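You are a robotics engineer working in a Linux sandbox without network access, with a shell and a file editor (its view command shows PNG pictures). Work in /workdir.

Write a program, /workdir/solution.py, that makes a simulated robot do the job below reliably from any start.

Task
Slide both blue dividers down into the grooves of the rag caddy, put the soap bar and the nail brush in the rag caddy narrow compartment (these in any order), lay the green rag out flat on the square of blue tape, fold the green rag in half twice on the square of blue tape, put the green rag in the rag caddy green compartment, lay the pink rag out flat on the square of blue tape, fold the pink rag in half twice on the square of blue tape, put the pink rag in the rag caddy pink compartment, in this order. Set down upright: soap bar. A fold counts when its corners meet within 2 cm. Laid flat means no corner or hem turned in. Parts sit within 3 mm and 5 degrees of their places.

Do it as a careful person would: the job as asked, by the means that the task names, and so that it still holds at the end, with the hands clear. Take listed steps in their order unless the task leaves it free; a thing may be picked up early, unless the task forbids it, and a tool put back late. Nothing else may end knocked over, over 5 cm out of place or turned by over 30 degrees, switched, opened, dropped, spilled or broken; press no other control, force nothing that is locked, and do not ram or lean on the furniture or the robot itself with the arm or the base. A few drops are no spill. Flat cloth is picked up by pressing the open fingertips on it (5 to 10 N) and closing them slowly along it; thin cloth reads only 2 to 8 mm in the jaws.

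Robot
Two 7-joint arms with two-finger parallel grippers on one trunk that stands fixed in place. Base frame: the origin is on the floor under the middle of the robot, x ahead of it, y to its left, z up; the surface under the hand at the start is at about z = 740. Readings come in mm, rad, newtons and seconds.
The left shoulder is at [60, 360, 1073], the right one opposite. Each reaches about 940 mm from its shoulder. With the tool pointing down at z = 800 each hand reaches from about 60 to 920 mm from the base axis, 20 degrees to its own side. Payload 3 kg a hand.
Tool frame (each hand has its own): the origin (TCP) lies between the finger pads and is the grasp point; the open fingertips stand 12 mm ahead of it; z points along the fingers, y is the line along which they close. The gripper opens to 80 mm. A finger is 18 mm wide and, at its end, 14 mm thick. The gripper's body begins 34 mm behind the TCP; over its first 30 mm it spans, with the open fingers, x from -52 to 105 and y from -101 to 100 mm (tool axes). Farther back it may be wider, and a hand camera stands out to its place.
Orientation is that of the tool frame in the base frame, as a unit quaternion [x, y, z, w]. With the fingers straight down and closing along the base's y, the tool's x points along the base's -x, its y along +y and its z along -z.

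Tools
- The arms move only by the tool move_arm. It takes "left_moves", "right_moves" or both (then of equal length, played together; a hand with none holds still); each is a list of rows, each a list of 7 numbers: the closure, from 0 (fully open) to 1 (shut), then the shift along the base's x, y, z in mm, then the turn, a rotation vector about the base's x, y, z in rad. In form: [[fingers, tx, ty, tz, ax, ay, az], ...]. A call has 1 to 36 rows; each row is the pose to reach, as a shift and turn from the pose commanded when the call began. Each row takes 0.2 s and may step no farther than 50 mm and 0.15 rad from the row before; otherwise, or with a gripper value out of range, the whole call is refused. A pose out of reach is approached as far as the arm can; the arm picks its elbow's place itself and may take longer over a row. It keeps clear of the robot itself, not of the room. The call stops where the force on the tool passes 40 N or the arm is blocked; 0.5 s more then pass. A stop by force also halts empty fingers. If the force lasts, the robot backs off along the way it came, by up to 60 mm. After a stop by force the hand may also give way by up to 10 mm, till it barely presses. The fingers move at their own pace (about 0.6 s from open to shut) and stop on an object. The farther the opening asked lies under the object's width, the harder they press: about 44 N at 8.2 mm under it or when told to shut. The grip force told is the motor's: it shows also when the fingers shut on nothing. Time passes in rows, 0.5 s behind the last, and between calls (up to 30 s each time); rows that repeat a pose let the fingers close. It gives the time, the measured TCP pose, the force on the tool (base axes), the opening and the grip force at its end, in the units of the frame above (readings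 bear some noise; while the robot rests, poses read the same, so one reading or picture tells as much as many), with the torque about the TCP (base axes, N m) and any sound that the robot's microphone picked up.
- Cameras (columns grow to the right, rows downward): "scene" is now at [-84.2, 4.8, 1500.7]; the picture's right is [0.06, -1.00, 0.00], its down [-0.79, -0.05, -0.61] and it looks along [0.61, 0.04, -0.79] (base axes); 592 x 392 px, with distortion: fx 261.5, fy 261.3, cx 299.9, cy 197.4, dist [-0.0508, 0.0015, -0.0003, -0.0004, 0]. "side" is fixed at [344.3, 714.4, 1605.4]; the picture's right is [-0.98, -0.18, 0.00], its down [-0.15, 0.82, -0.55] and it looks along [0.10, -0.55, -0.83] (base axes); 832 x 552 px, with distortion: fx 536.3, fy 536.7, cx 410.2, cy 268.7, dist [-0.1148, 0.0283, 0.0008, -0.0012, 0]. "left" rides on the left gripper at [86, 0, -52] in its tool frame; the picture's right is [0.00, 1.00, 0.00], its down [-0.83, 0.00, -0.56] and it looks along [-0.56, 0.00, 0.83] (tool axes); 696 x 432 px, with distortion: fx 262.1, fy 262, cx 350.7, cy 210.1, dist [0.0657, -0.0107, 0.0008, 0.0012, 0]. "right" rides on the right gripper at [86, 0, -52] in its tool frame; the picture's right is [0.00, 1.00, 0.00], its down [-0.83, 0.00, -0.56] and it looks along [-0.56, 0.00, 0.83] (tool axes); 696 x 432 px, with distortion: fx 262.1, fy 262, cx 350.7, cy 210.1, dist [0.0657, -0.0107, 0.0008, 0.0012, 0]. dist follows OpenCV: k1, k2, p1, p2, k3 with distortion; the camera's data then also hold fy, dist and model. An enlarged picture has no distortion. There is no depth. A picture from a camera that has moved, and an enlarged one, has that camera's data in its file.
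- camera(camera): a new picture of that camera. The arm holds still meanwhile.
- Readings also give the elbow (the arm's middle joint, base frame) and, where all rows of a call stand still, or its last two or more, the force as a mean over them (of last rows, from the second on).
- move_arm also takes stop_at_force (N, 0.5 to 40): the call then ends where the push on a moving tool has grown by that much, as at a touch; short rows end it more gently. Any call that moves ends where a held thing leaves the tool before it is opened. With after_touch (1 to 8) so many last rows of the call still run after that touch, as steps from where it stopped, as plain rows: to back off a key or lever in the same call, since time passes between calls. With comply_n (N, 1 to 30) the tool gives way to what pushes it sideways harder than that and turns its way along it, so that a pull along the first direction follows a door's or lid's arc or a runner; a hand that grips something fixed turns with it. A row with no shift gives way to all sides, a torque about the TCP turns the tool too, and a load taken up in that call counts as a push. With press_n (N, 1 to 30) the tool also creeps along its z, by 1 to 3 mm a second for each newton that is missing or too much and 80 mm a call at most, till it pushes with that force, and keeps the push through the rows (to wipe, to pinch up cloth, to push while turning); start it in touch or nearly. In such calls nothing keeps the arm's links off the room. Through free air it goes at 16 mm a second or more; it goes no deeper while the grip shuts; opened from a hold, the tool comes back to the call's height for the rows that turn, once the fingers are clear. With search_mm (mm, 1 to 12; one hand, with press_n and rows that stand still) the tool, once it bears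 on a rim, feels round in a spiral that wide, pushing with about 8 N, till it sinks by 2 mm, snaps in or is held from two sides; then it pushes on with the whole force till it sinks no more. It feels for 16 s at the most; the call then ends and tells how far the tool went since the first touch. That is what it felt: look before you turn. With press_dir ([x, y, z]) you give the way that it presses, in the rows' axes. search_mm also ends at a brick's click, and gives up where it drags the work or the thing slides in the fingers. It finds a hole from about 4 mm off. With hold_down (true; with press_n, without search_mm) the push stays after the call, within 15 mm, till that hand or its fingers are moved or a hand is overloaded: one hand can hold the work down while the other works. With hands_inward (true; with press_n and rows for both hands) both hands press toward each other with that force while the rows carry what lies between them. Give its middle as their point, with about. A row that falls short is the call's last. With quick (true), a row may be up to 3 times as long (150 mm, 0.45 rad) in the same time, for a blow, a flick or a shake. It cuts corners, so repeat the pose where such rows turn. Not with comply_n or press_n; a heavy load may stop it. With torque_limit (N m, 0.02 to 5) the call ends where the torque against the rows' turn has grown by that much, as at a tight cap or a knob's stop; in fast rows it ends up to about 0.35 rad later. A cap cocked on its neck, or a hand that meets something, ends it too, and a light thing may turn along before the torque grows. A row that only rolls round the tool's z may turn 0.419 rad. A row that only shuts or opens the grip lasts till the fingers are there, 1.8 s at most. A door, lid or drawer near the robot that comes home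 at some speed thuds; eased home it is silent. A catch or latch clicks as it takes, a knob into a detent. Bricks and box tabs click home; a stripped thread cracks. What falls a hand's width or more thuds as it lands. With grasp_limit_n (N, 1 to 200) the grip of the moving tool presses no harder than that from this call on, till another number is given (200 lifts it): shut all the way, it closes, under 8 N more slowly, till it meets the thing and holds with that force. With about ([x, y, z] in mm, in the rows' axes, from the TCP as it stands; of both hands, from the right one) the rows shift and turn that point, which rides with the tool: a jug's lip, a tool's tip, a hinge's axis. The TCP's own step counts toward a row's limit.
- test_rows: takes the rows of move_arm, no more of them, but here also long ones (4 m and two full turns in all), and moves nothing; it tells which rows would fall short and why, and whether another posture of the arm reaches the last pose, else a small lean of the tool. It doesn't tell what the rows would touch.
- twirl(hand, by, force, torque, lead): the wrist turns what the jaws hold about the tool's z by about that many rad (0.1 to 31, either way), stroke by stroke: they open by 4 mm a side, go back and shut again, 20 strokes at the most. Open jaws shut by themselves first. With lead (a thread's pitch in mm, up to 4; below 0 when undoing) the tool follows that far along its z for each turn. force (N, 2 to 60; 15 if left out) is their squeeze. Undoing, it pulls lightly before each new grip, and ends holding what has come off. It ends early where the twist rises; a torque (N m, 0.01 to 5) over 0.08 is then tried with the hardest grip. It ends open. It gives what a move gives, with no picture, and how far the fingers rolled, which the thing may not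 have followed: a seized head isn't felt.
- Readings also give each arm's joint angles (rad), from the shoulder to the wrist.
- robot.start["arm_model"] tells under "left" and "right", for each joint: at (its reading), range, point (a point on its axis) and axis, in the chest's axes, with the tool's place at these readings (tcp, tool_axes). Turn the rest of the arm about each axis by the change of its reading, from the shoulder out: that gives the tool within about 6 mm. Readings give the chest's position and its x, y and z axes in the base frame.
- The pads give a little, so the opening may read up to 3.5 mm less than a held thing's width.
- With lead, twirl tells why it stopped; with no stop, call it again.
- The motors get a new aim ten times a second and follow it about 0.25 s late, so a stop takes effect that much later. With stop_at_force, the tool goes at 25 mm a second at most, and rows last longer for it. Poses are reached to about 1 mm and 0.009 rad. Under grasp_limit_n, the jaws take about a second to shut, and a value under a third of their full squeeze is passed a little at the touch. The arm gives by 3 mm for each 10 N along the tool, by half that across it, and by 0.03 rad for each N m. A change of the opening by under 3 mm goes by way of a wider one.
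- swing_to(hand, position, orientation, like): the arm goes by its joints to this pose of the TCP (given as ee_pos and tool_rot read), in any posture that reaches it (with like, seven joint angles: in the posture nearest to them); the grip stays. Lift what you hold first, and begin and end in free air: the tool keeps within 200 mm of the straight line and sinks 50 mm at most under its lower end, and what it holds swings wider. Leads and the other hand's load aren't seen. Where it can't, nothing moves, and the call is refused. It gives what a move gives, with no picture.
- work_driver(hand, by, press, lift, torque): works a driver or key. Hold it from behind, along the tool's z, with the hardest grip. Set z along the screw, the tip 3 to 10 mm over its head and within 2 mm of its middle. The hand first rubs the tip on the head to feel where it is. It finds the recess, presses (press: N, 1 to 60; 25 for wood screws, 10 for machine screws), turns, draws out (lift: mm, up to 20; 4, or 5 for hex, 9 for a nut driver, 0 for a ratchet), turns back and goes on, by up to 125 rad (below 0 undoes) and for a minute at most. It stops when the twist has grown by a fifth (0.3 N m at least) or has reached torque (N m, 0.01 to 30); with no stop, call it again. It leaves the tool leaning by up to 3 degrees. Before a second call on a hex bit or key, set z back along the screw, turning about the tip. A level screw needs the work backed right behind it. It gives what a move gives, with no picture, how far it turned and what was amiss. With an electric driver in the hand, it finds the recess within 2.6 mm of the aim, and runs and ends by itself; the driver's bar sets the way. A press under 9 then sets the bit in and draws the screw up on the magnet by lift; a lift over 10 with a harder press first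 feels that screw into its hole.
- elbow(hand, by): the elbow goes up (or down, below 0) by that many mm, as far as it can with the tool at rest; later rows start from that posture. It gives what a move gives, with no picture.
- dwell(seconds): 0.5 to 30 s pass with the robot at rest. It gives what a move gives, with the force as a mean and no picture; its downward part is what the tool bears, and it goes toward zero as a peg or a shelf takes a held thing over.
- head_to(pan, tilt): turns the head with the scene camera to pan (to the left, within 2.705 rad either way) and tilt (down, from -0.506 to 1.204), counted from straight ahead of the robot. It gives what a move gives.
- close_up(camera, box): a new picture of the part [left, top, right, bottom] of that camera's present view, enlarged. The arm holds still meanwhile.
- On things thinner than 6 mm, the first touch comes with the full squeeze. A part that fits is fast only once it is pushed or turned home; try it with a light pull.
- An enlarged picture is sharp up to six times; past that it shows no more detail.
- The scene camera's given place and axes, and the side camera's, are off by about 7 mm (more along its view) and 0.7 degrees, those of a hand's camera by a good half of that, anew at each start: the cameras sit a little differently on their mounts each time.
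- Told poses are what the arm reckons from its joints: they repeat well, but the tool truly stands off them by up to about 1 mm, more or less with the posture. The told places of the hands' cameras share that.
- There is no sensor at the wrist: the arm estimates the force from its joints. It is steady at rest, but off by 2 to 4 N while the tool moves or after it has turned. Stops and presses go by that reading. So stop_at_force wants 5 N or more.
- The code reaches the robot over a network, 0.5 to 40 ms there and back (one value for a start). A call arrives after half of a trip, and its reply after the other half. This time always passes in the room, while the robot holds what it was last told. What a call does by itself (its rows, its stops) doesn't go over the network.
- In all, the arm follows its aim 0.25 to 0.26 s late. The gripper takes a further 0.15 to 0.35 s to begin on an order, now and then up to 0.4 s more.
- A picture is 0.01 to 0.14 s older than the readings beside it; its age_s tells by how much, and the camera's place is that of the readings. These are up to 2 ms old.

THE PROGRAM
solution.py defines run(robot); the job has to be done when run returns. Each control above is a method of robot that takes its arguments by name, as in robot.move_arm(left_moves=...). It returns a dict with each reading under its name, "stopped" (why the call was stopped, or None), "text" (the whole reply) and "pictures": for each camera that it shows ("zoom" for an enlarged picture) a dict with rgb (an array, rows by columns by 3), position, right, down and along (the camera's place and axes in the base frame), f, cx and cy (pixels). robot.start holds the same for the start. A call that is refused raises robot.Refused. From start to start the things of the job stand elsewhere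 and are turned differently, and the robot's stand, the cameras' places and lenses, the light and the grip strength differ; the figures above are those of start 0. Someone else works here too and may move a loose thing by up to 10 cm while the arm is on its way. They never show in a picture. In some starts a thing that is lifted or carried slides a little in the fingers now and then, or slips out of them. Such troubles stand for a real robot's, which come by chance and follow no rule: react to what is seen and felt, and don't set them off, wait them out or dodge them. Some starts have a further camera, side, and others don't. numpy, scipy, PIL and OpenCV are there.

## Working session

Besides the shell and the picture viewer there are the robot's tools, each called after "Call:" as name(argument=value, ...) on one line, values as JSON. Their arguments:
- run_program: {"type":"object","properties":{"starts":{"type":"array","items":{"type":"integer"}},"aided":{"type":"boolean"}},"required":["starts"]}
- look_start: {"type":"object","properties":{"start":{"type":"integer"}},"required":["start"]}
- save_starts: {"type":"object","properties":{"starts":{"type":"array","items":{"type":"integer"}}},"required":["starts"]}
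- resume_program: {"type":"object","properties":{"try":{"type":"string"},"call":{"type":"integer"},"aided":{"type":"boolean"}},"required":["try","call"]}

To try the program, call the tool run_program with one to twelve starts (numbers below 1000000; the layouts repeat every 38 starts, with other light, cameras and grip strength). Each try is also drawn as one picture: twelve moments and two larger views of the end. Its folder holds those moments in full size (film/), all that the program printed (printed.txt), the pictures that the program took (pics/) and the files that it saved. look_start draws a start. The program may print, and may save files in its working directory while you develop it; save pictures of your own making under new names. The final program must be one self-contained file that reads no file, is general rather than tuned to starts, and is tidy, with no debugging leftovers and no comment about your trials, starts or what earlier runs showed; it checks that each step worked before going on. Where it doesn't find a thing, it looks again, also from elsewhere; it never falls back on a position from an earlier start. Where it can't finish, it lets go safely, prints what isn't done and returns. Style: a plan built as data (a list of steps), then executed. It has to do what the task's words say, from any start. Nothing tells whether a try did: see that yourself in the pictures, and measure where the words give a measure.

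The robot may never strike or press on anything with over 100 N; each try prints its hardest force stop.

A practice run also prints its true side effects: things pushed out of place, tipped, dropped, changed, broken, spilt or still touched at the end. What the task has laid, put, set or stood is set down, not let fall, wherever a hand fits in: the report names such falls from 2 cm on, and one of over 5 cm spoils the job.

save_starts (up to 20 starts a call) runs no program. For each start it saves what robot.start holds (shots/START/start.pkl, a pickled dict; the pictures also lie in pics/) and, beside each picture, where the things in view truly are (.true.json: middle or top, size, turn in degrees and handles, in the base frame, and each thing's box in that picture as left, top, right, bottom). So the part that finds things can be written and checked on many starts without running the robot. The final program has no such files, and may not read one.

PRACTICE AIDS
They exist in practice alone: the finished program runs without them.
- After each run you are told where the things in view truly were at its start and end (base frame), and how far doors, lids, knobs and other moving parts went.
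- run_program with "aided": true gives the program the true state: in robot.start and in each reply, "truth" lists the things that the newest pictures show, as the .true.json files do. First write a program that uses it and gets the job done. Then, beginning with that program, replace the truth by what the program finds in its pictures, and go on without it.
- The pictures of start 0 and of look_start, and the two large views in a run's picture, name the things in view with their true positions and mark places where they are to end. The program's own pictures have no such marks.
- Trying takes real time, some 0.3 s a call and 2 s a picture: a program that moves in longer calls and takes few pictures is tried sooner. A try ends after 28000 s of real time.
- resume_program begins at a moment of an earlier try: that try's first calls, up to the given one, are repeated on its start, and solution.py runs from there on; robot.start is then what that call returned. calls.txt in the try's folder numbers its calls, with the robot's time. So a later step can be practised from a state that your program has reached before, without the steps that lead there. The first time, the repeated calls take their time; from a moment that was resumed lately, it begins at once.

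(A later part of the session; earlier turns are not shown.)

```bash
cd /workdir/dev; cat p5_slide.py
```

```text
# ---------------------------------------------------------------- what is known of the table


class Part:
    """A box-shaped part. The jaws close along its own y at the own place grip, from an opening of gap."""

    def __init__(self, name, half, colour, stand, grip, gap):
        self.name, self.half, self.colour, self.stand, self.grip, self.gap = name, half, colour, stand, grip, gap
        self.model = box_model(half, colour)

    def standing(self, pose, own, yaw=0.0):
        return frame_of(np.r_[to_world(pose, vec(*own)), pose[2] + yaw], TABLE + FLOOR + self.half[2])

    def in_jaws(self, rig):
        return abs(rig.width("left") - 2 * self.half[1] + 1) < 4


class Loose:
    """The caddy or the board, with the parts that stand on it and show above the height lip.

    A handle is (own place, own heading of the hand, height, open gap, width)."""

    def __init__(self, name, half, bare_model, layers, lip, handles):
        self.name, self.half, self.bare_model, self.layers = name, half, bare_model, layers
        self.lip, self.handles = lip, handles
        self.load = {}
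        self.pose = None
        self.home = None

    def footprint(self, pose=None):
        return to_world(self.pose if pose is None else pose, rectangle(*self.half))

    def spot(self, own):
        return to_world(self.pose, vec(*own))

    def model(self, eye):
        boxes = {part: (part.half, at(own, FLOOR + part.half[2])) for part, own in self.load.items()}
        model = [(unhidden(marks, eye, boxes.values()), accept) for marks, accept in self.bare_model(eye)]
        for part, (half, centre) in boxes.items():
            if part.colour:
                marks = unhidden(box_marks(half - 0.4, eye, 3.5, centre), eye, [boxes[p] for p in boxes if p is not part])
                model.append((marks[marks[:, 0, 2] > self.lip], step_from(part.colour)))
        return model


class Job:
    def __init__(self, robot):
        self.rig = Rig(robot)
        self.square = None
        self.caddy = Loose("rag caddy", CADDY_OUTER, caddy_model, CADDY_LAYERS, RIM + 2,
                           [((x, y), QUARTER, RIM - 1, 38, 7) for y in (20, -110) for x in (-86.5, 86.5)])
        self.board = Loose("divider board", PLATE[:2], board_model, FULL_BOARD_LAYERS, POST_TOP,
                           [((x, 0), 0.0, POST_TOP + 2, 80, 66) for x in POSTS])
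        self.dividers = [Part("divider", DIVIDER, "blue", rack, vec(-16, 0, 10), 26.0) for rack in RACKS]
        self.soap = Part("soap bar", SOAP, "yellow", SOAP_STAND, vec(0, 0, 8), 80.0)
        self.brush = Part("nail brush", BRUSH, None, BRUSH_STAND, vec(0, 0, 8), 80.0)
        self.board.load = {part: part.stand for part in self.dividers + [self.soap, self.brush]}
        self.rags = {}

    def bench(self):
        """Opposite corners of the part of the table that is searched and used."""
        return self.square[:2] + (-205, -490), self.square[:2] + (545, 830)

    def station(self):
        """Where on the square a rag is laid: off its middle, away from the right shoulder and the other rag."""
        return self.square[:2] + (np.clip(450 - self.square[0], 0, 22), 14)

    def work_area(self):
        """The part of the table that the rags and the hands sweep while a rag is flattened and folded."""
        low, high = self.square[:2] + (-200, -190), vec(725, self.square[1] + 245)
        return rectangle(*(high - low) / 2, (low + high) / 2)


def find_square(job):
    """Finds the tape, and learns from it how the cameras sit."""
    rig = job.rig
    for pan in (None, 0.0, 0.3, -0.3):
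        if pan is not None:
            rig.park()
            rig.call("head_to", pan=pan, tilt=0.9)
            rig.look("scene")
        score, rough = match_pose(rig.wide["scene"], TAPE_LAYERS, np.radians(np.arange(-44, 46, 2)),
                                  vec(100, -600), vec(1000, 600), 4.0)
        if score < 0.25:
            continue
        views = []
        for ahead, aside, above, yaw in ((-110, 150, 280, 0.3), (0, 170, 260, 1.57), (130, 170, 220, 2.6)):
            rig.move({h: [Aim((max(rough[0] + ahead, 430), rough[1] + SIGN[h] * aside, TABLE + above),
                              yaw=-SIGN[h] * yaw, gap=80)] for h in HANDS}, rest=1)
            views += [rig.look(hand) for hand in HANDS]
        rig.park()
        views.append(rig.overview(rough[:2] - 200, rough[:2] + 200))
        job.square = calibrate(rig, views, tape_model, rough, (14.0, 4.0))
        if job.square is not None:
            return
    raise Trouble("the square of tape is not in sight")


def survey(job, *things):
    """Finds things anywhere on the table with the scene camera, turning the head if need be."""
    rig = job.rig
    rig.park()
    low, high = job.bench()
    for pan in (None, 0.45, -0.25, 0.06):
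        if pan is not None:
            rig.call("head_to", pan=pan, tilt=0.9)
            rig.look("scene")
        wide = rig.overview(low + (60, 100), high - (60, 150))
        lost = []
        for thing in things:
            score, pose = match_pose(wide, thing.layers, np.radians(np.arange(0, 360, 4)), low, high)
            if thing.layers is BARE_BOARD_LAYERS:
                pose[2] = thing.pose[2] + wrap(pose[2] - thing.pose[2], math.pi)
            close = rig.overview(pose[:2] - 200, pose[:2] + 200)
            fit = fit_model([close], thing.model, frame_of(pose), ON_TABLE, (22, 8, 4))
            dbg_pose(f'survey score {score:.2f} doubt {fit.doubt:.2f}', thing.name, pose_of(fit.frame), pose)  #D
            if score > 0.45:
                thing.pose = pose_of(fit.frame) if fit.doubt < 3 else pose
            else:
                lost.append(thing)
        things = lost
        if not things:
            return
    raise Trouble(f"the {things[0].name} is not in sight")


def recheck(job, thing, view):
    """Takes a thing's pose from a hand's picture. False if it is not about where it was."""
    fit = fit_model([view], thing.model, frame_of(thing.pose), ON_TABLE, (14, 5, 2))
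    dbg_pose(f'recheck doubt {fit.doubt:.2f}', thing.name, pose_of(fit.frame))  #D
    if fit.doubt > 2.5:
        return False
    thing.pose = pose_of(fit.frame)
    return True


def inspect(job, thing, hand):
    """Looks down on a thing from across its length. False if it is not about where it was."""
    xy = within_reach(hand, thing.pose)
    across = thing.pose[2] + (QUARTER if thing is job.board else 0.0)
    yaws = [easy_yaw(hand, xy, across + k * math.pi, 2 * math.pi) for k in (0, 1)]
    yaw = max(yaws, key=lambda a: heading(a) @ (thing.pose[:2] - xy) + 15 * wrist_room(hand, xy, a)
              - 1000 * (wrist_room(hand, xy, a) < 0.3))
    job.rig.travel(hand, within_reach(hand, xy - 15 * heading(yaw)), TABLE + 170, yaw, gap=80)
    return recheck(job, thing, job.rig.look(hand))


def locate(job, thing, hand):
    for _ in range(3):
        if inspect(job, thing, hand):
            return
        survey(job, thing)
    raise Trouble(f"the {thing.name} cannot be made out")


# ---------------------------------------------------------------- sliding the caddy and the board


def poses_between(start, goal, step):
    count = math.ceil((norm(goal[:2] - start[:2]) + 200 * abs(goal[2] - start[2])) / step)
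    return np.linspace(start, goal, max(count, 1) + 1)


def obstacles(job, thing):
    other = job.board if thing is job.caddy else job.caddy
    return [other.footprint()] + list(job.rags.values())


def find_hold(job, thing, start, goal, far):
    """A hand, a handle and the hand's first yaw with which the thing slides straight from start to goal."""
    poses = poses_between(start, goal, 25.0)
    others = obstacles(job, thing)
    for other in others:
        least = min(10.0, *(clearance(thing.footprint(p), other) - 1 for p in (start, goal)))
        if any(clearance(thing.footprint(p), other) < least for p in poses):
            return None
    holds = []
    for hand, (rank, handle) in itertools.product(HANDS, enumerate(thing.handles)):
        own, across, _, gap, _ = handle
        spots = [to_world(p, vec(*own)) for p in poses]
        if not all(reaches(hand, xy, 315, far) for xy in spots):
            continue
        fingers = to_world(vec(*own, across), rectangle(12, gap / 2 + 16))
        if any(clearance(to_world(p, fingers), others[0]) < 0 for p in poses):
            continue
        yaw = easy_yaw(hand, (spots[0] + spots[-1]) / 2, (start[2] + goal[2]) / 2 + across) - (goal[2] - start[2]) / 2
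        if all(wrist_room(hand, xy, yaw + p[2] - start[2]) > 0.3 for xy, p in zip(spots, poses)):
            holds.append((max(reach_of(hand, xy) for xy in spots) + 40 * rank, hand, handle, yaw))
    return min(holds, key=lambda hold: hold[0])[1:] if holds else None


def plan_slide(job, thing, near, suits):
    """The first leg of a way, of one or two legs, to the pose nearest to near that suits."""
    far = 850.0 if thing.layers is FULL_BOARD_LAYERS else STRETCHED
    low, high = job.bench()

    def poses_round(centre, step, turns):
        shifts = np.arange(-420, 421, step)
        offsets = np.array(list(itertools.product(shifts, shifts, turns)))
        cost = np.hypot(offsets[:, 0], offsets[:, 1]) + 160 * np.abs(offsets[:, 2])
        for pose in centre + offsets[np.argsort(cost)]:
            if any(reaches(hand, to_world(pose, vec(*handle[0])), 315, STRETCHED)
                   for hand in HANDS for handle in thing.handles):
                yield pose

    def is_free(pose):
        corners = thing.footprint(pose)
        room = 3.0 if thing.home is not None and norm(pose[:2] - thing.home[:2]) < 35 else 18.0
        return (corners > low).all() and (corners < high).all() and all(
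            clearance(corners, other) > room for other in obstacles(job, thing))

    centre = np.r_[near[:2], thing.pose[2] + wrap(near[2] - thing.pose[2])]
    fine = (centre + vec(x, y, 0) for x, y in sorted(itertools.product(range(-28, 29, 7), repeat=2), key=norm))
    poses = itertools.chain(fine, poses_round(centre, 20, np.arange(-6, 7) * 0.26))
    goals = list(itertools.islice((pose for pose in poses if suits(pose) and is_free(pose)), 150))
    for goal in goals:
        hold = find_hold(job, thing, thing.pose, goal, far)
        if hold:
            return goal, hold
    for via in itertools.islice(filter(is_free, poses_round(thing.pose, 60, np.arange(-2, 3) * 0.5)), 150):
        hold = find_hold(job, thing, thing.pose, via, far)
        if hold and any(find_hold(job, thing, via, goal, STRETCHED) for goal in goals[::12]):
            return via, hold
    return None


def slide(job, thing, goal, hold):
    """Takes the thing by a handle and slides it along the table, unless it has been moved meanwhile."""
    rig = job.rig
    hand, (own, _, level, gap, width), yaw = hold
    planned = thing.pose
    rig.park(OTHER[hand])
    locate(job, thing, hand)
    if norm(thing.footprint() - thing.footprint(planned)) > 40:
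        return
    yaw += wrap(thing.pose[2] - planned[2])
    grip = thing.spot(own)
    leaning = lean(hand, grip, yaw) if reach_of(hand, grip) > STRETCHED else {"pitch": 0.0, "roll": 0.0}
    z = TABLE + level + 12 * abs(leaning["roll"])
    above = at(grip, z) - 55 * attitude(yaw, **leaning)[:, 2]
    rig.travel(hand, above, above[2], yaw, **leaning, gap=gap)
    blocked = rig.go(hand, Aim(at(grip, z), pace=12), stop_at_force=12)
    if not blocked:
        rig.go(hand, Aim(gap=0))
        say(rig, 'slide grip', hand)  #D
    if not blocked and abs(rig.width(hand) - width) < 5 + width / 6:
        start = thing.pose
        if thing.home is None:
            thing.home = start
        goal = np.r_[goal[:2], start[2] + wrap(goal[2] - start[2])]
        rig.go(hand, *[Aim(at(to_world(p, vec(*own)), z + 0.3), yaw + p[2] - start[2])
                       for p in poses_between(start, goal, 9.0)[1:]], stop_at_force=25)
        say(rig, 'slid', hand)  #D
        angle = start[2] + rig.state(hand)[3] - yaw
        thing.pose = np.r_[rig.place(hand)[:2] - to_world(vec(0, 0, angle), vec(*own)), angle]
    rig.go(hand, Aim(gap=gap))
    rig.go(hand, Aim(rig.place(hand) - 60 * rig.tool(hand)[:3, 2], pace=25))
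    locate(job, thing, hand)


def shift(job, thing, near, suits):
    """Slides a thing till its pose suits; suits takes a pose and the margin to keep."""
    for _ in range(6):
        if suits(thing.pose, 0.0):
            return
        leg = plan_slide(job, thing, near(), lambda pose: suits(pose, 8.0))
        log('plan', thing.name, thing.pose, leg)  #D
        if leg is None:
            break
        slide(job, thing, *leg)
    if not suits(thing.pose, 0.0):
        raise Trouble(f"the {thing.name} could not be slid where it is needed")


def place_caddy(job):
    """Puts the caddy beside the work area with all its compartments in the left hand's reach."""
    spots = np.array([(x, y) for x in (-55, 55) for y in (MATS["green"], MATS["pink"], NARROW)])

    def suits(pose, margin):
        return clearance(job.caddy.footprint(pose), job.work_area()) >= margin and all(
            reaches("left", xy, NEAREST - 10 + margin, FARTHEST - margin) for xy in to_world(pose, spots))

    shift(job, job.caddy, lambda: job.caddy.pose, suits)


def fetch_board(job):
    """Brings all that stands on the board into the left hand's reach."""
    spots = np.array([*RACKS, SOAP_STAND, BRUSH_STAND])

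    def suits(pose, margin):
        return clearance(job.board.footprint(pose), job.caddy.footprint()) >= 22 + margin and all(
            reaches("left", xy, NEAREST + margin, FARTHEST - margin) for xy in to_world(pose, spots))

    shift(job, job.board, lambda: job.board.pose, suits)


def clear_board(job):
    """Slides the empty board out of the work area, as near to where it belongs as may be."""
    board = job.board
    board.layers = BARE_BOARD_LAYERS
    shift(job, board, lambda: board.pose if board.home is None else board.home,
          lambda pose, margin: clearance(board.footprint(pose), job.work_area()) >= margin)


def put_back(job):
    """Returns the board and the caddy to where they stood."""
    moved = [thing for thing in (job.board, job.caddy) if thing.home is not None]
    job.rags.clear()
    survey(job, *moved)
    for attempt, thing in enumerate(moved + moved):
        def suits(pose, margin):
            return norm(pose[:2] - thing.home[:2]) <= 38 - margin and abs(wrap(pose[2] - thing.home[2])) < 0.3

        try:
            shift(job, thing, lambda: thing.home, suits)
        except Trouble:
            if attempt >= len(moved):
                raise
```

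```bash
cd /workdir/dev; cat p6_parts.py p9_plan.py p9_run.py plan_cloth.py b.sh build.py
```

```text
# ---------------------------------------------------------------- the dividers, the soap and the brush


class Dropped(Exception):
    """A part has left the jaws."""


def learn_caddy(job):
    """Measures the caddy from both sides, which also shows how the left camera sits."""
    rig, caddy = job.rig, job.caddy
    rig.park("right")
    for _ in range(3):
        locate(job, caddy, "left")
        views = []
        for groove, turned in ((GROOVES[0], False), (GROOVES[0], True), (MATS["pink"] + 40, True), (GROOVES[1], False)):
            xy = caddy.spot((0, groove))
            yaw = easy_yaw("left", xy, caddy.pose[2])
            if turned:
                yaw = max(yaw + vec(-math.pi, -2.4, math.pi, 2.4), key=lambda a: min(wrist_room("left", xy, a), 0.3))
            rig.go("left", Aim(at(xy, TABLE + 120), yaw, 0, 0, 80), rest=1)
            views.append(rig.look("left"))
        pose = calibrate(rig, views, caddy_model, caddy.pose, (5.0, 2.0))
        if pose is not None:
            caddy.pose = pose
            dbg_pose('learnt', caddy.name, pose)  #D
            return
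    raise Trouble("the caddy cannot be measured")


def grip_part(rig, part, placed):
    """Takes an upright part from above. Gives its frame as seen from the tool, or None if it is not caught."""
    yaw = easy_yaw("left", placed[:2, 3], pose_of(placed)[2])
    spot = carried(frame(placed[:3, 3], turn([0, 0, yaw])), part.grip)
    rig.travel("left", spot, placed[2, 3] + part.half[2] + 20, yaw, gap=part.gap)
    blocked = rig.go("left", Aim(spot, yaw, pace=10), stop_at_force=10)
    if not blocked:
        rig.go("left", Aim(gap=0))
        say(rig, 'grip ' + part.name, 'left')  #D
        if part.in_jaws(rig):
            return frame((part.grip[0], 0, rig.place("left")[2] - placed[2, 3]), DOWN)
    rig.go("left", Aim(gap=part.gap))
    rig.go("left", height(TRAVEL))
    return None


def take_from_board(job, part):
    rig = job.rig
    for _ in range(3):
        locate(job, job.board, "left")
        if not reaches("left", job.board.spot(part.stand), NEAREST - 20, STRETCHED):
            fetch_board(job)
            continue
        placed = part.standing(job.board.pose, part.stand)
        dbg_box('on board', part.name, placed)  #D
        held = grip_part(rig, part, placed)
        if held is not None:
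            del job.board.load[part]
            return held
    del job.board.load[part]
    raise Dropped


def bring(rig, part, held, goal, above, **options):
    """Moves the held part to above its goal. Returns why the move stopped, or None."""
    tool = goal @ np.linalg.inv(held)
    tool[2, 3] += above
    stopped = rig.go("left", rig.aim_at("left", tool, pace=options.pop("pace", 40.0)), **options)
    if not part.in_jaws(rig):
        raise Dropped
    return stopped


def lift_part(rig, part):
    rig.go("left", height(rig.place("left")[2] + 18, pace=9), height(TABLE + 112, pace=30))
    if not part.in_jaws(rig):
        raise Dropped


def seat_of(job, part, own, yaw=0.0):
    """The part's frame in the caddy, turned end for end if that suits the wrist better."""
    pose = job.caddy.pose
    return part.standing(pose, own, easy_yaw("left", to_world(pose, vec(*own)), pose[2] + yaw) - pose[2])


def refresh(job, part, held):
    """Looks past the held part at the caddy, and at how a divider now sits in the jaws."""
    rig = job.rig
    view = rig.look("left")
    if not recheck(job, job.caddy, view):
        offset = np.linalg.inv(frame_of(job.caddy.pose)) @ rig.tool("left")
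        survey(job, job.caddy)
        tool = frame_of(job.caddy.pose) @ offset
        bring(rig, part, np.eye(4), tool, 40)
        bring(rig, part, np.eye(4), tool, 0, rest=1)
        view = rig.look("left")
        recheck(job, job.caddy, view)
    if part.half is not DIVIDER:
        return held
    tool, model = rig.tool("left"), box_model(DIVIDER - (0, 0.15, 0.5), "blue")
    fits = [fit_model([view], model, tool @ frame((0, 0, 0), turn([0, tilt, 0])) @ held, IN_JAWS, (12, 5, 2, 1))
            for tilt in (0, -0.2, 0.2)]
    fit = max(fits, key=lambda fit: fit.support * (fit.doubt < 12))
    seen = np.linalg.inv(tool) @ fit.frame
    dbg_box(f'in jaws doubt {fit.doubt:.2f} {[round(f.support) for f in fits]} {seen[:3, 3]} {np.degrees(rotvec_of(DOWN @ seen[:3, :3]))}', part.name, fit.frame); keep([view], 'jaws', tool=tool, held=held)  #D
    return seen if fit.doubt < 12 else held


def thread_divider(rig, held, goal):
    """Dips one end into its groove and swings the other one in, each with a sweep across the rim to find it."""
    corner = DIVIDER * (-1, 0, -1)

    def aim(along, across, depth, tilt, twist, rows):
        pivot = frame(corner + (along, across, RIM - FLOOR - depth), turn([0, -tilt, twist]))
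        return rig.aim_at("left", goal @ pivot @ frame(-corner) @ np.linalg.inv(held), rows=rows)

    for _ in range(2):
        rig.go("left", aim(0.5, 0, -2.5, 0.06, 0, 2), rest=1)
    rig.go("left", aim(0.5, 0, 4, 0.06, 0, 3), aim(0.5, 1.8, 4, 0.06, 0, 2), aim(0.5, -1.8, 4, 0.06, 0, 4),
           aim(0.5, 0, 4, 0.06, 0, 2), aim(-1.8, 0, 6, 0.06, 0, 3), aim(-1.8, 0, 7, 0.016, 0, 4),
           aim(-1.8, 0, 7, 0.016, 0.02, 3), aim(-1.8, 0, 7, 0.016, -0.02, 6), aim(-1.3, 0, 7, 0.008, 0, 3))


def heights_of_ends(placed):
    """How far the ends of a divider stand above the caddy's floor."""
    return carried(placed, DIVIDER * [[-1, 0, -1], [1, 0, -1]])[:, 2] - TABLE - FLOOR


def insert_divider(job, part, held, groove):
    """Lowers the held divider into its grooves. False if it keeps bearing on the rim."""
    rig = job.rig
    lift_part(rig, part)
    for _ in range(5):
        for above in (72, 46):
            bring(rig, part, held, seat_of(job, part, (0, groove)) @ frame((6, 0, 0)), above, rest=1)
            held = refresh(job, part, held)
        goal = seat_of(job, part, (0, groove))
        thread_divider(rig, held, goal)
        say(rig, f"threaded {rig.reading['left_torque']}", 'left')  #D
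        here = rig.place("left")[2]
        if not rig.go("left", height(here - 8, pace=1.5), stop_at_force=7):
            rig.go("left", height(here - RIM + FLOOR + 5, pace=4), stop_at_force=12)
        short = (rig.tool("left") @ held)[2, 3] - goal[2, 3]
        say(rig, f'inserted short {short:.1f}', 'left')  #D
        if short < 8:
            return True
        rig.go("left", height(here + 35, pace=8))
    return False


def let_go(rig, gap):
    rig.go("left", Aim(gap=gap))
    rig.go("left", height(TABLE + 75, pace=20), height(TABLE + 125), rest=1)


def divider_misfit(job, part, groove):
    """How far the divider's higher end stands above its seat; None if it is not in the grooves."""
    rig = job.rig
    goal = seat_of(job, part, (0, groove))
    aside = job.caddy.spot((0, groove - 70))
    rig.travel("left", aside, TABLE + 135, pose_of(goal)[2], gap=80)
    view = rig.look("left")
    if not recheck(job, job.caddy, view):
        locate(job, job.caddy, "left")
        return divider_misfit(job, part, groove)
    goal = seat_of(job, part, (0, groove))

    def top_edges(eye):
        marks = box_marks(part.half, eye, 3.0)
        return [(marks[marks[:, 0, 2] > part.half[2] - 1], step_from("blue"))]

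    fit = fit_model([view], top_edges, goal, (2, 4), (14, 4, 2))
    dbg_box(f'seated doubt {fit.doubt:.2f}', part.name, fit.frame); keep([view], 'seated', goal=goal)  #D
    misfit = heights_of_ends(fit.frame).max()
    return misfit if fit.doubt < 3 and misfit < 28 else None


def press_divider(job, groove):
    rig = job.rig
    for x in (0, -50, 50):
        xy = job.caddy.spot((x, groove))
        rig.travel("left", xy, TABLE + 95, easy_yaw("left", xy, job.caddy.pose[2] + QUARTER), gap=0)
        rig.go("left", height(TOUCH + FLOOR + 2 * DIVIDER[2] - 3, pace=4), stop_at_force=12)
        rig.go("left", height(TABLE + 95))


def fit_divider(job, index):
    part, groove = job.dividers[index], GROOVES[index]
    for _ in range(5):
        try:
            held = take_from_board(job, part) if part in job.board.load else recover(job, part)
            inserted = insert_divider(job, part, held, groove)
        except Dropped:
            job.rig.go("left", Aim(gap=part.gap), height(TRAVEL))
            continue
        if not inserted:
            raise Trouble("a divider does not find its grooves")
        let_go(job.rig, part.gap)
        for _ in range(3):
            misfit = divider_misfit(job, part, groove)
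            log('misfit', misfit)  #D
            if misfit is None:
                break
            if misfit < 1.8:
                job.caddy.load[part] = (0, groove)
                return
            press_divider(job, groove)
    raise Trouble("a divider is not in its grooves")


def set_in_narrow(job, part, held, x):
    """Stands the held part in the narrow compartment."""
    rig = job.rig
    lift_part(rig, part)
    for miss in (0, 0, 4, -4, 0):
        bring(rig, part, held, seat_of(job, part, (x, NARROW), QUARTER), 62, rest=1)
        refresh(job, part, held)
        goal = seat_of(job, part, (x, NARROW + miss), QUARTER)
        bring(rig, part, held, goal, 58)
        bring(rig, part, held, goal, -1.0, pace=4, stop_at_force=7)
        short = (rig.tool("left") @ held)[2, 3] - goal[2, 3]
        say(rig, f'set short {short:.1f}', 'left')  #D
        if short < 14:
            let_go(rig, 2 * part.half[1] + 5)
            return
    raise Trouble(f"the {part.name} does not go into the narrow compartment")


def push_to_end(job, part, x):
    """Pushes a part along the narrow compartment to its end, which leaves room for the fingers and the next part."""
    rig, caddy = job.rig, job.caddy
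    behind = part.half[1] + 14
    start, end = caddy.spot((x + behind + 12, NARROW)), caddy.spot((2 - CADDY_INNER[0] + part.half[1] + behind, NARROW))
    rig.travel("left", start, TABLE + 75, easy_yaw("left", start, caddy.pose[2] + QUARTER), gap=0)
    if not rig.go("left", height(TABLE + 32, pace=10), stop_at_force=8):
        rig.go("left", Aim(at(end, TABLE + 32), pace=4), stop_at_force=8)
        rig.go("left", Aim(at((rig.place("left")[:2] * 3 + start) / 4, TABLE + 34)))
    rig.go("left", height(TABLE + 75, pace=20), height(TABLE + 125), rest=1)


def stand_in_caddy(job, part, x):
    for _ in range(5):
        try:
            held = take_from_board(job, part) if part in job.board.load else recover(job, part)
            set_in_narrow(job, part, held, x)
        except Dropped:
            job.rig.go("left", Aim(gap=part.gap), height(TRAVEL))
            continue
        if x < 0:
            push_to_end(job, part, x)
        job.rig.go("left", Aim(gap=80)); keep([job.rig.look('left')], 'narrow'); log('truth', _G['truth'].get(part.name))  #D
        return
    raise Trouble(f"the {part.name} is not in the narrow compartment")


def recover(job, part):
    job.rig.park()  #D
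    views = [job.rig.overview(*job.bench())]  #D
    for thing in (job.caddy, job.board):  #D
        inspect(job, thing, 'left'); views.append(job.rig.wide['left'])  #D
    keep(views, 'lost'); log('LOST', part.name, _G['truth'].get(part.name) or _G['truth'].get('dividers'))  #D
    raise Trouble(f"the {part.name} is lost")


PLAN = [
    ("find the square of tape", find_square),
    ("find the caddy and the board", lambda job: survey(job, job.caddy, job.board)),
    ("slide the caddy clear of the square", place_caddy),
    ("bring the board within reach", fetch_board),
    ("measure the caddy", learn_caddy),
    ("slide the first divider into its grooves", lambda job: fit_divider(job, 0)),
    ("slide the second divider into its grooves", lambda job: fit_divider(job, 1)),
    ("put the nail brush in", lambda job: stand_in_caddy(job, job.brush, -22.0)),
    ("put the soap bar in", lambda job: stand_in_caddy(job, job.soap, 33.0)),
    ("slide the board clear of the square", clear_board),
    ("put the board and the caddy back", put_back),
]


def run(robot):
    dbg_truth(robot.start)  #D
    job = Job(robot)
    for title, step in PLAN:
        log('=====', title); dbg_state(job)  #D
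        try:
            step(job)
        except Trouble as trouble:
            log('TROUBLE', trouble); print('TROUBLE', title, trouble); break  #D
        except Exception:  #D
            import traceback; log(traceback.format_exc()); print('CRASH', title); break  #D
    job.rig.park()
    job.rig.look('scene'); log('done')  #D


def quick_clear(job):
    survey(job, job.caddy, job.board)
    for colour in MATS: see_rag(job, colour)
    place_caddy(job)
    board = job.board
    shift(job, board, lambda: board.pose, lambda pose, margin: clearance(board.footprint(pose), job.work_area()) >= margin)


def one_rag(job, colour):
    for _ in range(2):
        try:
            corners = lay_flat(job, colour); dbg_state(job); log('FLAT')
            stow(job, colour, fold(job, colour, corners))
            return
        except Dropped:
            log('DROPPED in fold'); set_down_cloth(job)


PLAN = [("square", find_square), ("clear", quick_clear), ("green", lambda job: one_rag(job, 'green')), ("pink", lambda job: one_rag(job, 'pink'))]
_G['tries'] = 12
#!/bin/bash
cd /workdir/dev; python3 build.py p1_base.py dbg.py p2_rig.py p3_fit.py p4_cal.py p5_slide.py p6_parts.py $(ls p7_*.py p8_*.py 2>/dev/null) ${1:-p9_plan.py} p9_run.py
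import sys,re
final='--final' in sys.argv
files=[a for a in sys.argv[1:] if not a.startswith('--')]
s=''.join(open('/workdir/dev/'+f).read() for f in files)
if final: s=''.join(l for l in s.splitlines(True) if not l.rstrip().endswith('#D'))
open('/workdir/solution.py','w').write(s)
compile(s,'solution.py','exec')
print(len(s.splitlines()),'lines')
```

```bash
cd /workdir/dev; cat p7_a_see.py p7_b_hang.py
```

```text
# ---------------------------------------------------------------- a rag on the table

RAG = 266.0


class Outline:
    """A rag seen from above: its edge as points 2 mm apart, counterclockwise, and the places that it covers."""

    def __init__(self, top, mask):
        self.top = top  #D
        contour = max(cv2.findContours(mask.astype(np.uint8), cv2.RETR_EXTERNAL, cv2.CHAIN_APPROX_NONE)[0], key=len)
        edge = top.world(ndimage.gaussian_filter1d(contour[:, 0, ::-1].astype(float), 1.0, axis=0, mode="wrap"))
        if cv2.contourArea(edge.astype(np.float32), True) < 0:
            edge = edge[::-1]
        edge = np.r_[edge, edge[:1]]
        walked = np.r_[0, np.cumsum(np.linalg.norm(np.diff(edge, axis=0), axis=1))]
        self.edge = np.stack([np.interp(np.arange(0, walked[-1], 2.0), walked, edge[:, k]) for k in (0, 1)], -1)
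        self.body = top.grid[mask]
        self.area = len(self.body) * top.step ** 2
        self.centre = self.body.mean(axis=0)
        self.hull = cv2.convexHull(self.edge.astype(np.float32))[:, 0].astype(float)

    def stretch(self, first, last):
        return self.edge.take(np.arange(first, last + 1), axis=0, mode="wrap")

    def bends(self, arm):
        """How far the edge turns to the left at each point, between the points arm mm before and after it."""
        ahead = np.roll(self.edge, -int(arm / 2), axis=0) - self.edge
        behind = self.edge - np.roll(self.edge, int(arm / 2), axis=0)
        return wrap(np.arctan2(ahead[:, 1], ahead[:, 0]) - np.arctan2(behind[:, 1], behind[:, 0]))

    def tips(self, least):
        bends = self.bends(20)
        return np.nonzero((bends > least) & (bends >= ndimage.maximum_filter1d(bends, 21, mode="wrap")))[0]

    def clean_corners(self):
        """The rag's own corners where they lie open: square, with straight sides and not cut short."""
        corners = []
        for index in self.tips(1.0):
            sides = [self.stretch(index - 19, index - 5), self.stretch(index + 5, index + 19)]
            ways = [unit(side[-5:].mean(axis=0) - side[:5].mean(axis=0)) for side in sides]
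            bend = wrap(bearing(ways[1]) - bearing(ways[0]))
            if abs(bend - QUARTER) > 0.4:
                continue
            normals = np.array([left_of(way) for way in ways])
            point = np.linalg.solve(normals, [side.mean(axis=0) @ n for side, n in zip(sides, normals)])
            waviness = max(np.ptp(side @ n) for side, n in zip(sides, normals))
            cut = np.linalg.norm(self.stretch(index - 5, index + 5) - point, axis=1).min()
            if waviness < 5 and cut < 6:
                corners.append((index, point))
        return corners

    def clean_hems(self):
        """Pairs of clean corners with a whole hem between them; the rag lies to the left of the way from the first."""
        hems = []
        for (i, a), (j, b) in itertools.permutations(self.clean_corners(), 2):
            between = self.stretch(i, j + len(self.edge) * (j < i))
            if abs(norm(b - a) - RAG + 6) < 16 and np.abs((between - a) @ left_of(unit(b - a))).max() < 22:
                hems.append((a, b))
        return hems

    def extent(self, way):
        along = self.body @ way
        return np.percentile(along, 0.1), np.percentile(along, 99.9)


def rag_mask(job, top, colour):
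    """The largest patch of the colour outside the caddy, together with the stains on it."""
    mask = top.mask(colour) & ~in_box(to_own(job.caddy.pose, top.grid), *np.add(CADDY_OUTER, 4))
    labels, count = ndimage.label(ndimage.binary_opening(mask))
    if not count:
        return mask & False
    mask = labels == 1 + np.argmax(np.bincount(labels.ravel())[1:])
    on_tape = np.abs(np.abs(to_own(job.square, top.grid)).max(axis=-1) - (TAPE_OUTER + TAPE_INNER) / 2) < 14
    stained = (np.linalg.norm(top.tint[..., :2], axis=-1) > 0.22) & ~on_tape & ~top.mask("green") & ~top.mask("pink")
    stained &= ndimage.distance_transform_edt(~mask) * top.step < 14
    labels, _ = ndimage.label(ndimage.binary_closing(mask | ndimage.binary_opening(stained, iterations=2), iterations=2))
    return ndimage.binary_fill_holes(labels == np.bincount(labels[mask]).argmax())


def see_rag(job, colour):
    """The outline of a rag that lies on the table, from the scene camera."""
    rig = job.rig
    rig.park()
    low, high = job.bench()
    for pan in (None, None, -0.3, 0.35, 0.06):
        if pan is not None:
            rig.call("head_to", pan=pan, tilt=0.9)
            rig.look("scene")
        if colour not in job.rags:
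            survey(job, job.caddy)
            top = TopView(rig.overview(low + (60, 0), high - (60, 150)), low - 30, high, TABLE + 10, 3.0)
            body = top.grid[rag_mask(job, top, colour)]
            if len(body) < 400:
                continue
            job.rags[colour] = body
        near = job.rags.pop(colour)
        corners = near.min(axis=0) - 45, near.max(axis=0) + 45
        top = TopView(rig.overview(*corners), *corners, TABLE + 1.5, 1.0)
        mask = rag_mask(job, top, colour)
        if mask.sum() > 4000 and not (mask[[1, -2]].any() or mask[:, [1, -2]].any()):
            outline = Outline(top, mask)
            job.rags[colour] = outline.hull
            return outline
    raise Trouble(f"the {colour} rag is not in sight")


def pinch(rig, grips, gap, pitch=0.0, depth=0.0):
    """Presses the open fingertips on the cloth and closes them along it; grips gives each hand's place and yaw."""
    touch = TABLE + TIP * math.cos(pitch) + 9 * abs(math.sin(pitch)) - depth
    hover(rig, grips, touch + 16, gap, pitch)
    for deeper in (0.0, 1.5):
        rig.move({h: [Aim(at(xy, touch - deeper), yaw, pitch, 0, pace=6)] for h, (xy, yaw) in grips.items()}, rest=1)
        say(rig, 'pressed', *grips)  #D
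        rig.move({h: [Aim(gap=0)] for h in grips})
        say(rig, 'pinched', *grips)  #D
        grips = {h: grip for h, grip in grips.items() if not holds_cloth(rig, h)}
        if not grips:
            return
        rig.move({h: [height(touch + 12, pace=12), Aim(gap=gap)] for h in grips})
    raise Dropped


def hover(rig, grips, z, gap, pitch=0.0):
    """Brings the hands down over their places, each from its own side."""
    paths = {}
    for hand, (xy, yaw) in grips.items():
        aside = vec(0, SIGN[hand] * 90) - 50 * heading(yaw) if pitch else vec(0, 0)
        paths[hand] = [Aim(at(eased(hand, xy + aside), TABLE + 190), yaw, pitch, 0, gap),
                       Aim(at(eased(hand, xy, 295), TABLE + 75)), Aim(at(xy, z), pace=30)]
    rig.move(paths, rest=1)


def holds_cloth(rig, hand):
    return rig.gap[hand] < 1 and rig.width(hand) > 0.9


def carry(rig, paths, rest=0):
    """Moves hands that hold cloth."""
    holders = [hand for hand in paths if rig.gap[hand] < 1]
    if rig.move(paths, rest=rest) or not all(holds_cloth(rig, hand) for hand in holders):
        raise Dropped


def open_hands(rig, hands, gap):
    rig.move({h: [Aim(gap=gap)] for h in hands})
    rig.move({h: [height(rig.place(h)[2] + 30, pace=15)] for h in hands})


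def set_down_cloth(job):
    """Lays down whatever cloth the hands still hold, and opens them."""
    rig = job.rig
    holders = [hand for hand in HANDS if holds_cloth(rig, hand)]
    if len(holders) == 1 and rig.place(holders[0])[2] > TABLE + 60:
        hand = holders[0]
        rig.go(OTHER[hand], Aim(gap=60))
        rig.park(OTHER[hand])
        x, y = job.station()
        rig.go(hand, Aim((x + 200, y, TABLE + 330), facing(hand), 0, 0), Aim((x + 20, y, TABLE + 35), pace=30))
    elif holders:
        rig.move({h: [Aim((None, None, min(rig.place(h)[2], TABLE + 60)), pitch=0, roll=0, pace=30)] for h in holders})
    open_hands(rig, HANDS, 40)
    rig.park()


# ---------------------------------------------------------------- a hanging rag

HANG_Z = TABLE + 560
DIAGONAL = RAG * math.sqrt(2)


def hang_spot(holder):
    return vec(520, SIGN[holder] * 45, HANG_Z)


def watching(holder, level):
    """The free hand's aim at which its camera looks at the hanging rag from the given height."""
    free = OTHER[holder]
    return Aim(at(hang_spot(holder)[:2] + (0, SIGN[free] * 250), level + 61), facing(free), -1.2, 0, 80)


class Profile:
    """The hanging rag as the free hand sees it, drawn on an upright plane through the holding hand."""

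    def __init__(self, rig, holder, colour):
        view = rig.look(OTHER[holder])
        state = rig.state(holder)
        self.pose, self.eye = state[[0, 1, 3]], view.place
        self.across = left_of(unit(state[:2] - view.place[:2]))
        self.offsets, self.levels = np.arange(-170, 170, 1.0), state[2] + np.arange(-390, -90, 1.0)
        plane = np.dstack([np.broadcast_to(self.point(self.offsets), (len(self.levels), len(self.offsets), 2)),
                           np.broadcast_to(self.levels[:, None], (len(self.levels), len(self.offsets)))])
        self.rgb = view.sample(view.project(plane))
        tint = view.tint(cv2.GaussianBlur(self.rgb, (0, 0), 0.8))
        labels, _ = ndimage.label(ndimage.binary_closing(has_colour(tint, colour), iterations=2))
        under_hand = labels[-45:, 110:-110]
        if np.count_nonzero(under_hand) < 300:
            raise Dropped
        self.mask = labels == np.bincount(under_hand[under_hand > 0]).argmax()
        rows, columns = np.nonzero(self.mask)
        self.tip = at(self.point(self.offsets[columns[rows < rows[0] + 3]].mean()), self.levels[rows[0]])
        self.truth = _G['truth'].get(colour + ' rag')  #D

    def point(self, offsets):
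        return self.pose[:2] + np.multiply.outer(offsets, self.across)

    def flatten(self, own):
        """Where places in the holding hand's frame show on the plane, as offset and height."""
        ways = to_world(self.pose, own) - self.eye
        ahead = unit(self.pose[:2] - self.eye[:2])
        shown = self.eye + ways * (norm(self.pose[:2] - self.eye[:2]) / (ways[..., :2] @ ahead))[..., None]
        return np.stack([(shown[..., :2] - self.pose[:2]) @ self.across, shown[..., 2]], -1)

    def tip_miss(self, own):
        return vec((self.tip[:2] - self.pose[:2]) @ self.across, self.tip[2]) - self.flatten(own)


def scan(rig, holder, colour):
    """Turns the hanging rag before the free hand's camera. Gives its profiles and its lowest tip's own place."""
    free = OTHER[holder]
    rig.go(free, watching(holder, HANG_Z - 320), rest=1)
    level = Profile(rig, holder, colour).tip[2] + 35
    yaw = rig.state(holder)[3]
    step = math.copysign(0.52, middle_yaw(holder, hang_spot(holder)) - yaw)
    profiles = []
    for k in range(6):
        carry(rig, {holder: [Aim(hang_spot(holder), yaw + k * step, rows=8, gentle=True)],
                    free: [watching(holder, level)]}, rest=2)
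        profiles.append(Profile(rig, holder, colour))
    fit = optimize.least_squares(lambda own: np.concatenate([p.tip_miss(own) for p in profiles]),
                                 vec(0, 0, level - 35), loss="soft_l1", f_scale=3.0)
    dbg_scan(profiles, fit, colour)  #D
    return profiles, fit.x


def section(profiles, tip, above):
    """The places that the rag's level cut, so far above its tip, covers in all profiles."""
    steps = np.arange(-90, 90.1, 1.5)
    cells = np.array([tip + (x, y, above) for x in steps for y in steps])
    outside = np.zeros(len(cells))
    for profile in profiles:
        miss = np.clip(profile.tip_miss(tip), -12, 12)
        shown = profile.flatten(cells) + miss
        row = np.clip(int(profile.flatten(tip + (0, 0, above))[1] + miss[1] - profile.levels[0]), 0, len(profile.levels) - 1)
        runs, _ = ndimage.label(profile.mask[row])
        if runs.any():
            nearest = np.argmin(np.where(runs > 0, np.abs(profile.offsets - profile.flatten(tip)[0] - miss[0]), np.inf))
            run = profile.offsets[runs == runs[nearest]]
            outside = np.maximum(outside, np.maximum(run[0] - shown[:, 0], shown[:, 0] - run[-1]))
    return cells[outside <= outside.min() + 1.5, :2]


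def hems_of(cut):
    """The two ends of a cut through the hanging corner, each with the way in which the cloth runs out there."""
    hull = cv2.convexHull(cut.astype(np.float32))[:, 0].astype(float)
    a, b = max(itertools.product(hull, hull), key=lambda pair: norm(pair[0] - pair[1]))
    bulge = (hull - a) @ left_of(unit(b - a))
    spine = (a + b) / 2 + left_of(unit(b - a)) * (bulge.max() + bulge.min())
    return [(end, unit(end - spine)) for end in (a, b)]


def take_hanging(rig, holder, colour, tip, bites, gap, pitch):
    """The free hand takes the rag at one of the bites, each an own place and the own way from which to come."""
    free, spot = OTHER[holder], hang_spot(holder)
    now = rig.state(holder)[3]
    choices = [(easy_yaw(holder, spot, SIGN[free] * QUARTER - bearing(way), 2 * math.pi), own) for own, way in bites]
    yaw, own = max(choices, key=lambda c: 30 * min(wrist_room(holder, spot, c[0]), 0.4) - abs(c[0] - now))
    yaw += np.sign(now - yaw) * max(0.25 - wrist_room(holder, spot, yaw), 0)
    carry(rig, {holder: [Aim(spot, yaw, rows=12, gentle=True)]}, rest=6)
    profile = Profile(rig, holder, colour)
    miss = np.clip(profile.tip_miss(tip), -10, 10)
    goal = to_world(profile.pose, own) + at(miss[0] * profile.across, miss[1])
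    back = attitude(facing(free), pitch, 0)[:, 2]
    rig.go(free, Aim(goal - 85 * back, facing(free), pitch, 0, gap), rest=1)
    rig.go(free, Aim(goal, pace=15), rest=1)
    before = rig.look(free)  #D
    rig.go(free, Aim(gap=0))
    dbg_took(rig, free, colour, before, profile, goal, miss)  #D
    if holds_cloth(rig, free):
        return True
    rig.go(free, Aim(gap=gap))
    rig.go(free, Aim(goal - 120 * back, pace=25))
    return False


def hand_over(rig, holder):
    """Both hands hold the rag; the lower one rises to be the holder, while the other brings its end down and lets go."""
    taker = OTHER[holder]
    length = norm(rig.place(holder) - rig.place(taker))
    top, side = hang_spot(taker), vec(0, SIGN[taker], 0)
    middle = vec(top[0], 0, HANG_Z - length / 2)
    half = min(max(0.4 * length, 85), length / 2 - 8)
    carry(rig, {holder: [Aim(middle - 0.7 * half * side + (0, 0, 0.7 * half), facing(holder), -0.3, 0, pace=30),
                         Aim(middle - half * side, pitch=-0.7, pace=30),
                         Aim(top - 35 * side - (0, 0, length - 25), pitch=-1.5, pace=30)],
                taker: [Aim(middle + 0.7 * half * side - (0, 0, 0.7 * half), pitch=-1.2, pace=30),
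                        Aim(middle + half * side, pitch=-0.7, pace=30), Aim(top, pitch=0, pace=30)]})
    rig.go(holder, Aim(gap=80))
    rig.go(holder, Aim(rig.place(holder) - 60 * side - (0, 0, 30), pace=20), watching(taker, HANG_Z - 320))
    rig.call("dwell", seconds=5)
    return taker


def pick_up(job, outline, attempt):
    """Takes the rag near one of its tips and lets it hang. Returns the hand that holds it."""
    rig = job.rig
    low, high = job.bench()
    others = [p for p in job.rags.values() if p is not outline.hull] + [job.caddy.footprint(), job.board.footprint()]
    choices = []
    for index, hand in itertools.product(range(0, len(outline.edge), 4), HANDS):
        tip = outline.edge[index]
        inward = unit(outline.body[np.linalg.norm(outline.body - tip, axis=1) < 45].mean(axis=0) - tip)
        xy = tip + (22 + 12 * (attempt % 3)) * inward
        yaw = easy_yaw(hand, xy, bearing(inward))
        fingers = to_world(np.r_[xy, yaw], rectangle(14, 45))
        room = min([xy[1] - low[1] - 110, high[0] - xy[0] - 80] + [clearance(fingers, other) for other in others])
        strain = max(NEAREST - reach_of(hand, xy), reach_of(hand, xy) - FARTHEST, 0)
        merit = norm(tip - outline.centre) + 30 * outline.bends(20)[index] + 3 * min(room, 5) - 3 * strain
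        choices.append((merit - 0.05 * reach_of(hand, xy), hand, xy, yaw))
    _, hand, xy, yaw = max(choices, key=lambda choice: choice[0])
    dbg_top(outline.top, 'pick ' + hand, [outline.edge], [xy])  #D
    pinch(rig, {hand: (xy, yaw)}, 50)
    spot = hang_spot(hand)
    carry(rig, {hand: [Aim(at(eased(hand, xy, 295), TABLE + 75), pace=25), Aim(at(eased(hand, xy), TABLE + 240))]})
    carry(rig, {hand: [Aim(spot, middle_yaw(hand, spot) + math.copysign(1.3, yaw - middle_yaw(hand, spot)), gentle=True)]},
          rest=10)
    return hand


def spread_and_lay(job, holder):
    """Draws the rag out level between the hands and lays it down away from the robot."""
    rig = job.rig
    taker = OTHER[holder]
    half = norm(rig.place(holder) - rig.place(taker)) / 2
    middle, side = vec(500, job.station()[1] + 10, HANG_Z - 190), vec(0, SIGN[taker], 0)
    slant = 0.66 * half * (side - (0, 0, 1))
    carry(rig, {holder: [Aim(middle - slant, pace=30), Aim(middle - (half - 2) * side, pace=30)],
                taker: [Aim(middle + slant, pitch=-0.9, pace=30), Aim(middle + (half - 2) * side, pitch=0, pace=30)]},
          rest=4)
    dbg_side(rig, middle)  #D
    lay(rig, 700, 1, 225, TABLE + 24)
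    open_hands(rig, HANDS, 36)


def open_in_air(job, outline, colour, attempt):
    """Hangs the rag by a corner, takes a hem near the opposite one and lays it with two clean corners showing."""
    rig = job.rig
    holder, changes = pick_up(job, outline, attempt), 0
    for _ in range(6):
        profiles, tip = scan(rig, holder, colour)
        if HANG_Z - tip[2] > DIAGONAL - 42 - 15 * changes:
            ends = hems_of(section(profiles, tip, 56))
            bites = [(at(end - 14 * way, tip[2] + 56), way) for end, way in ends]
            if take_hanging(rig, holder, colour, tip, bites, 44, -1.57):
                spread_and_lay(job, holder)
                return
        else:
            cut = section(profiles, tip, 17)
            way = unit(np.subtract(*[end for end, _ in hems_of(section(profiles, tip, 30))]))
            bites = [(at(cut.mean(axis=0), tip[2] + 17), side * way) for side in (-1, 1)]
            if take_hanging(rig, holder, colour, tip, bites, 64, -1.85):
                holder, changes = hand_over(rig, holder), changes + 1
    raise Dropped
```

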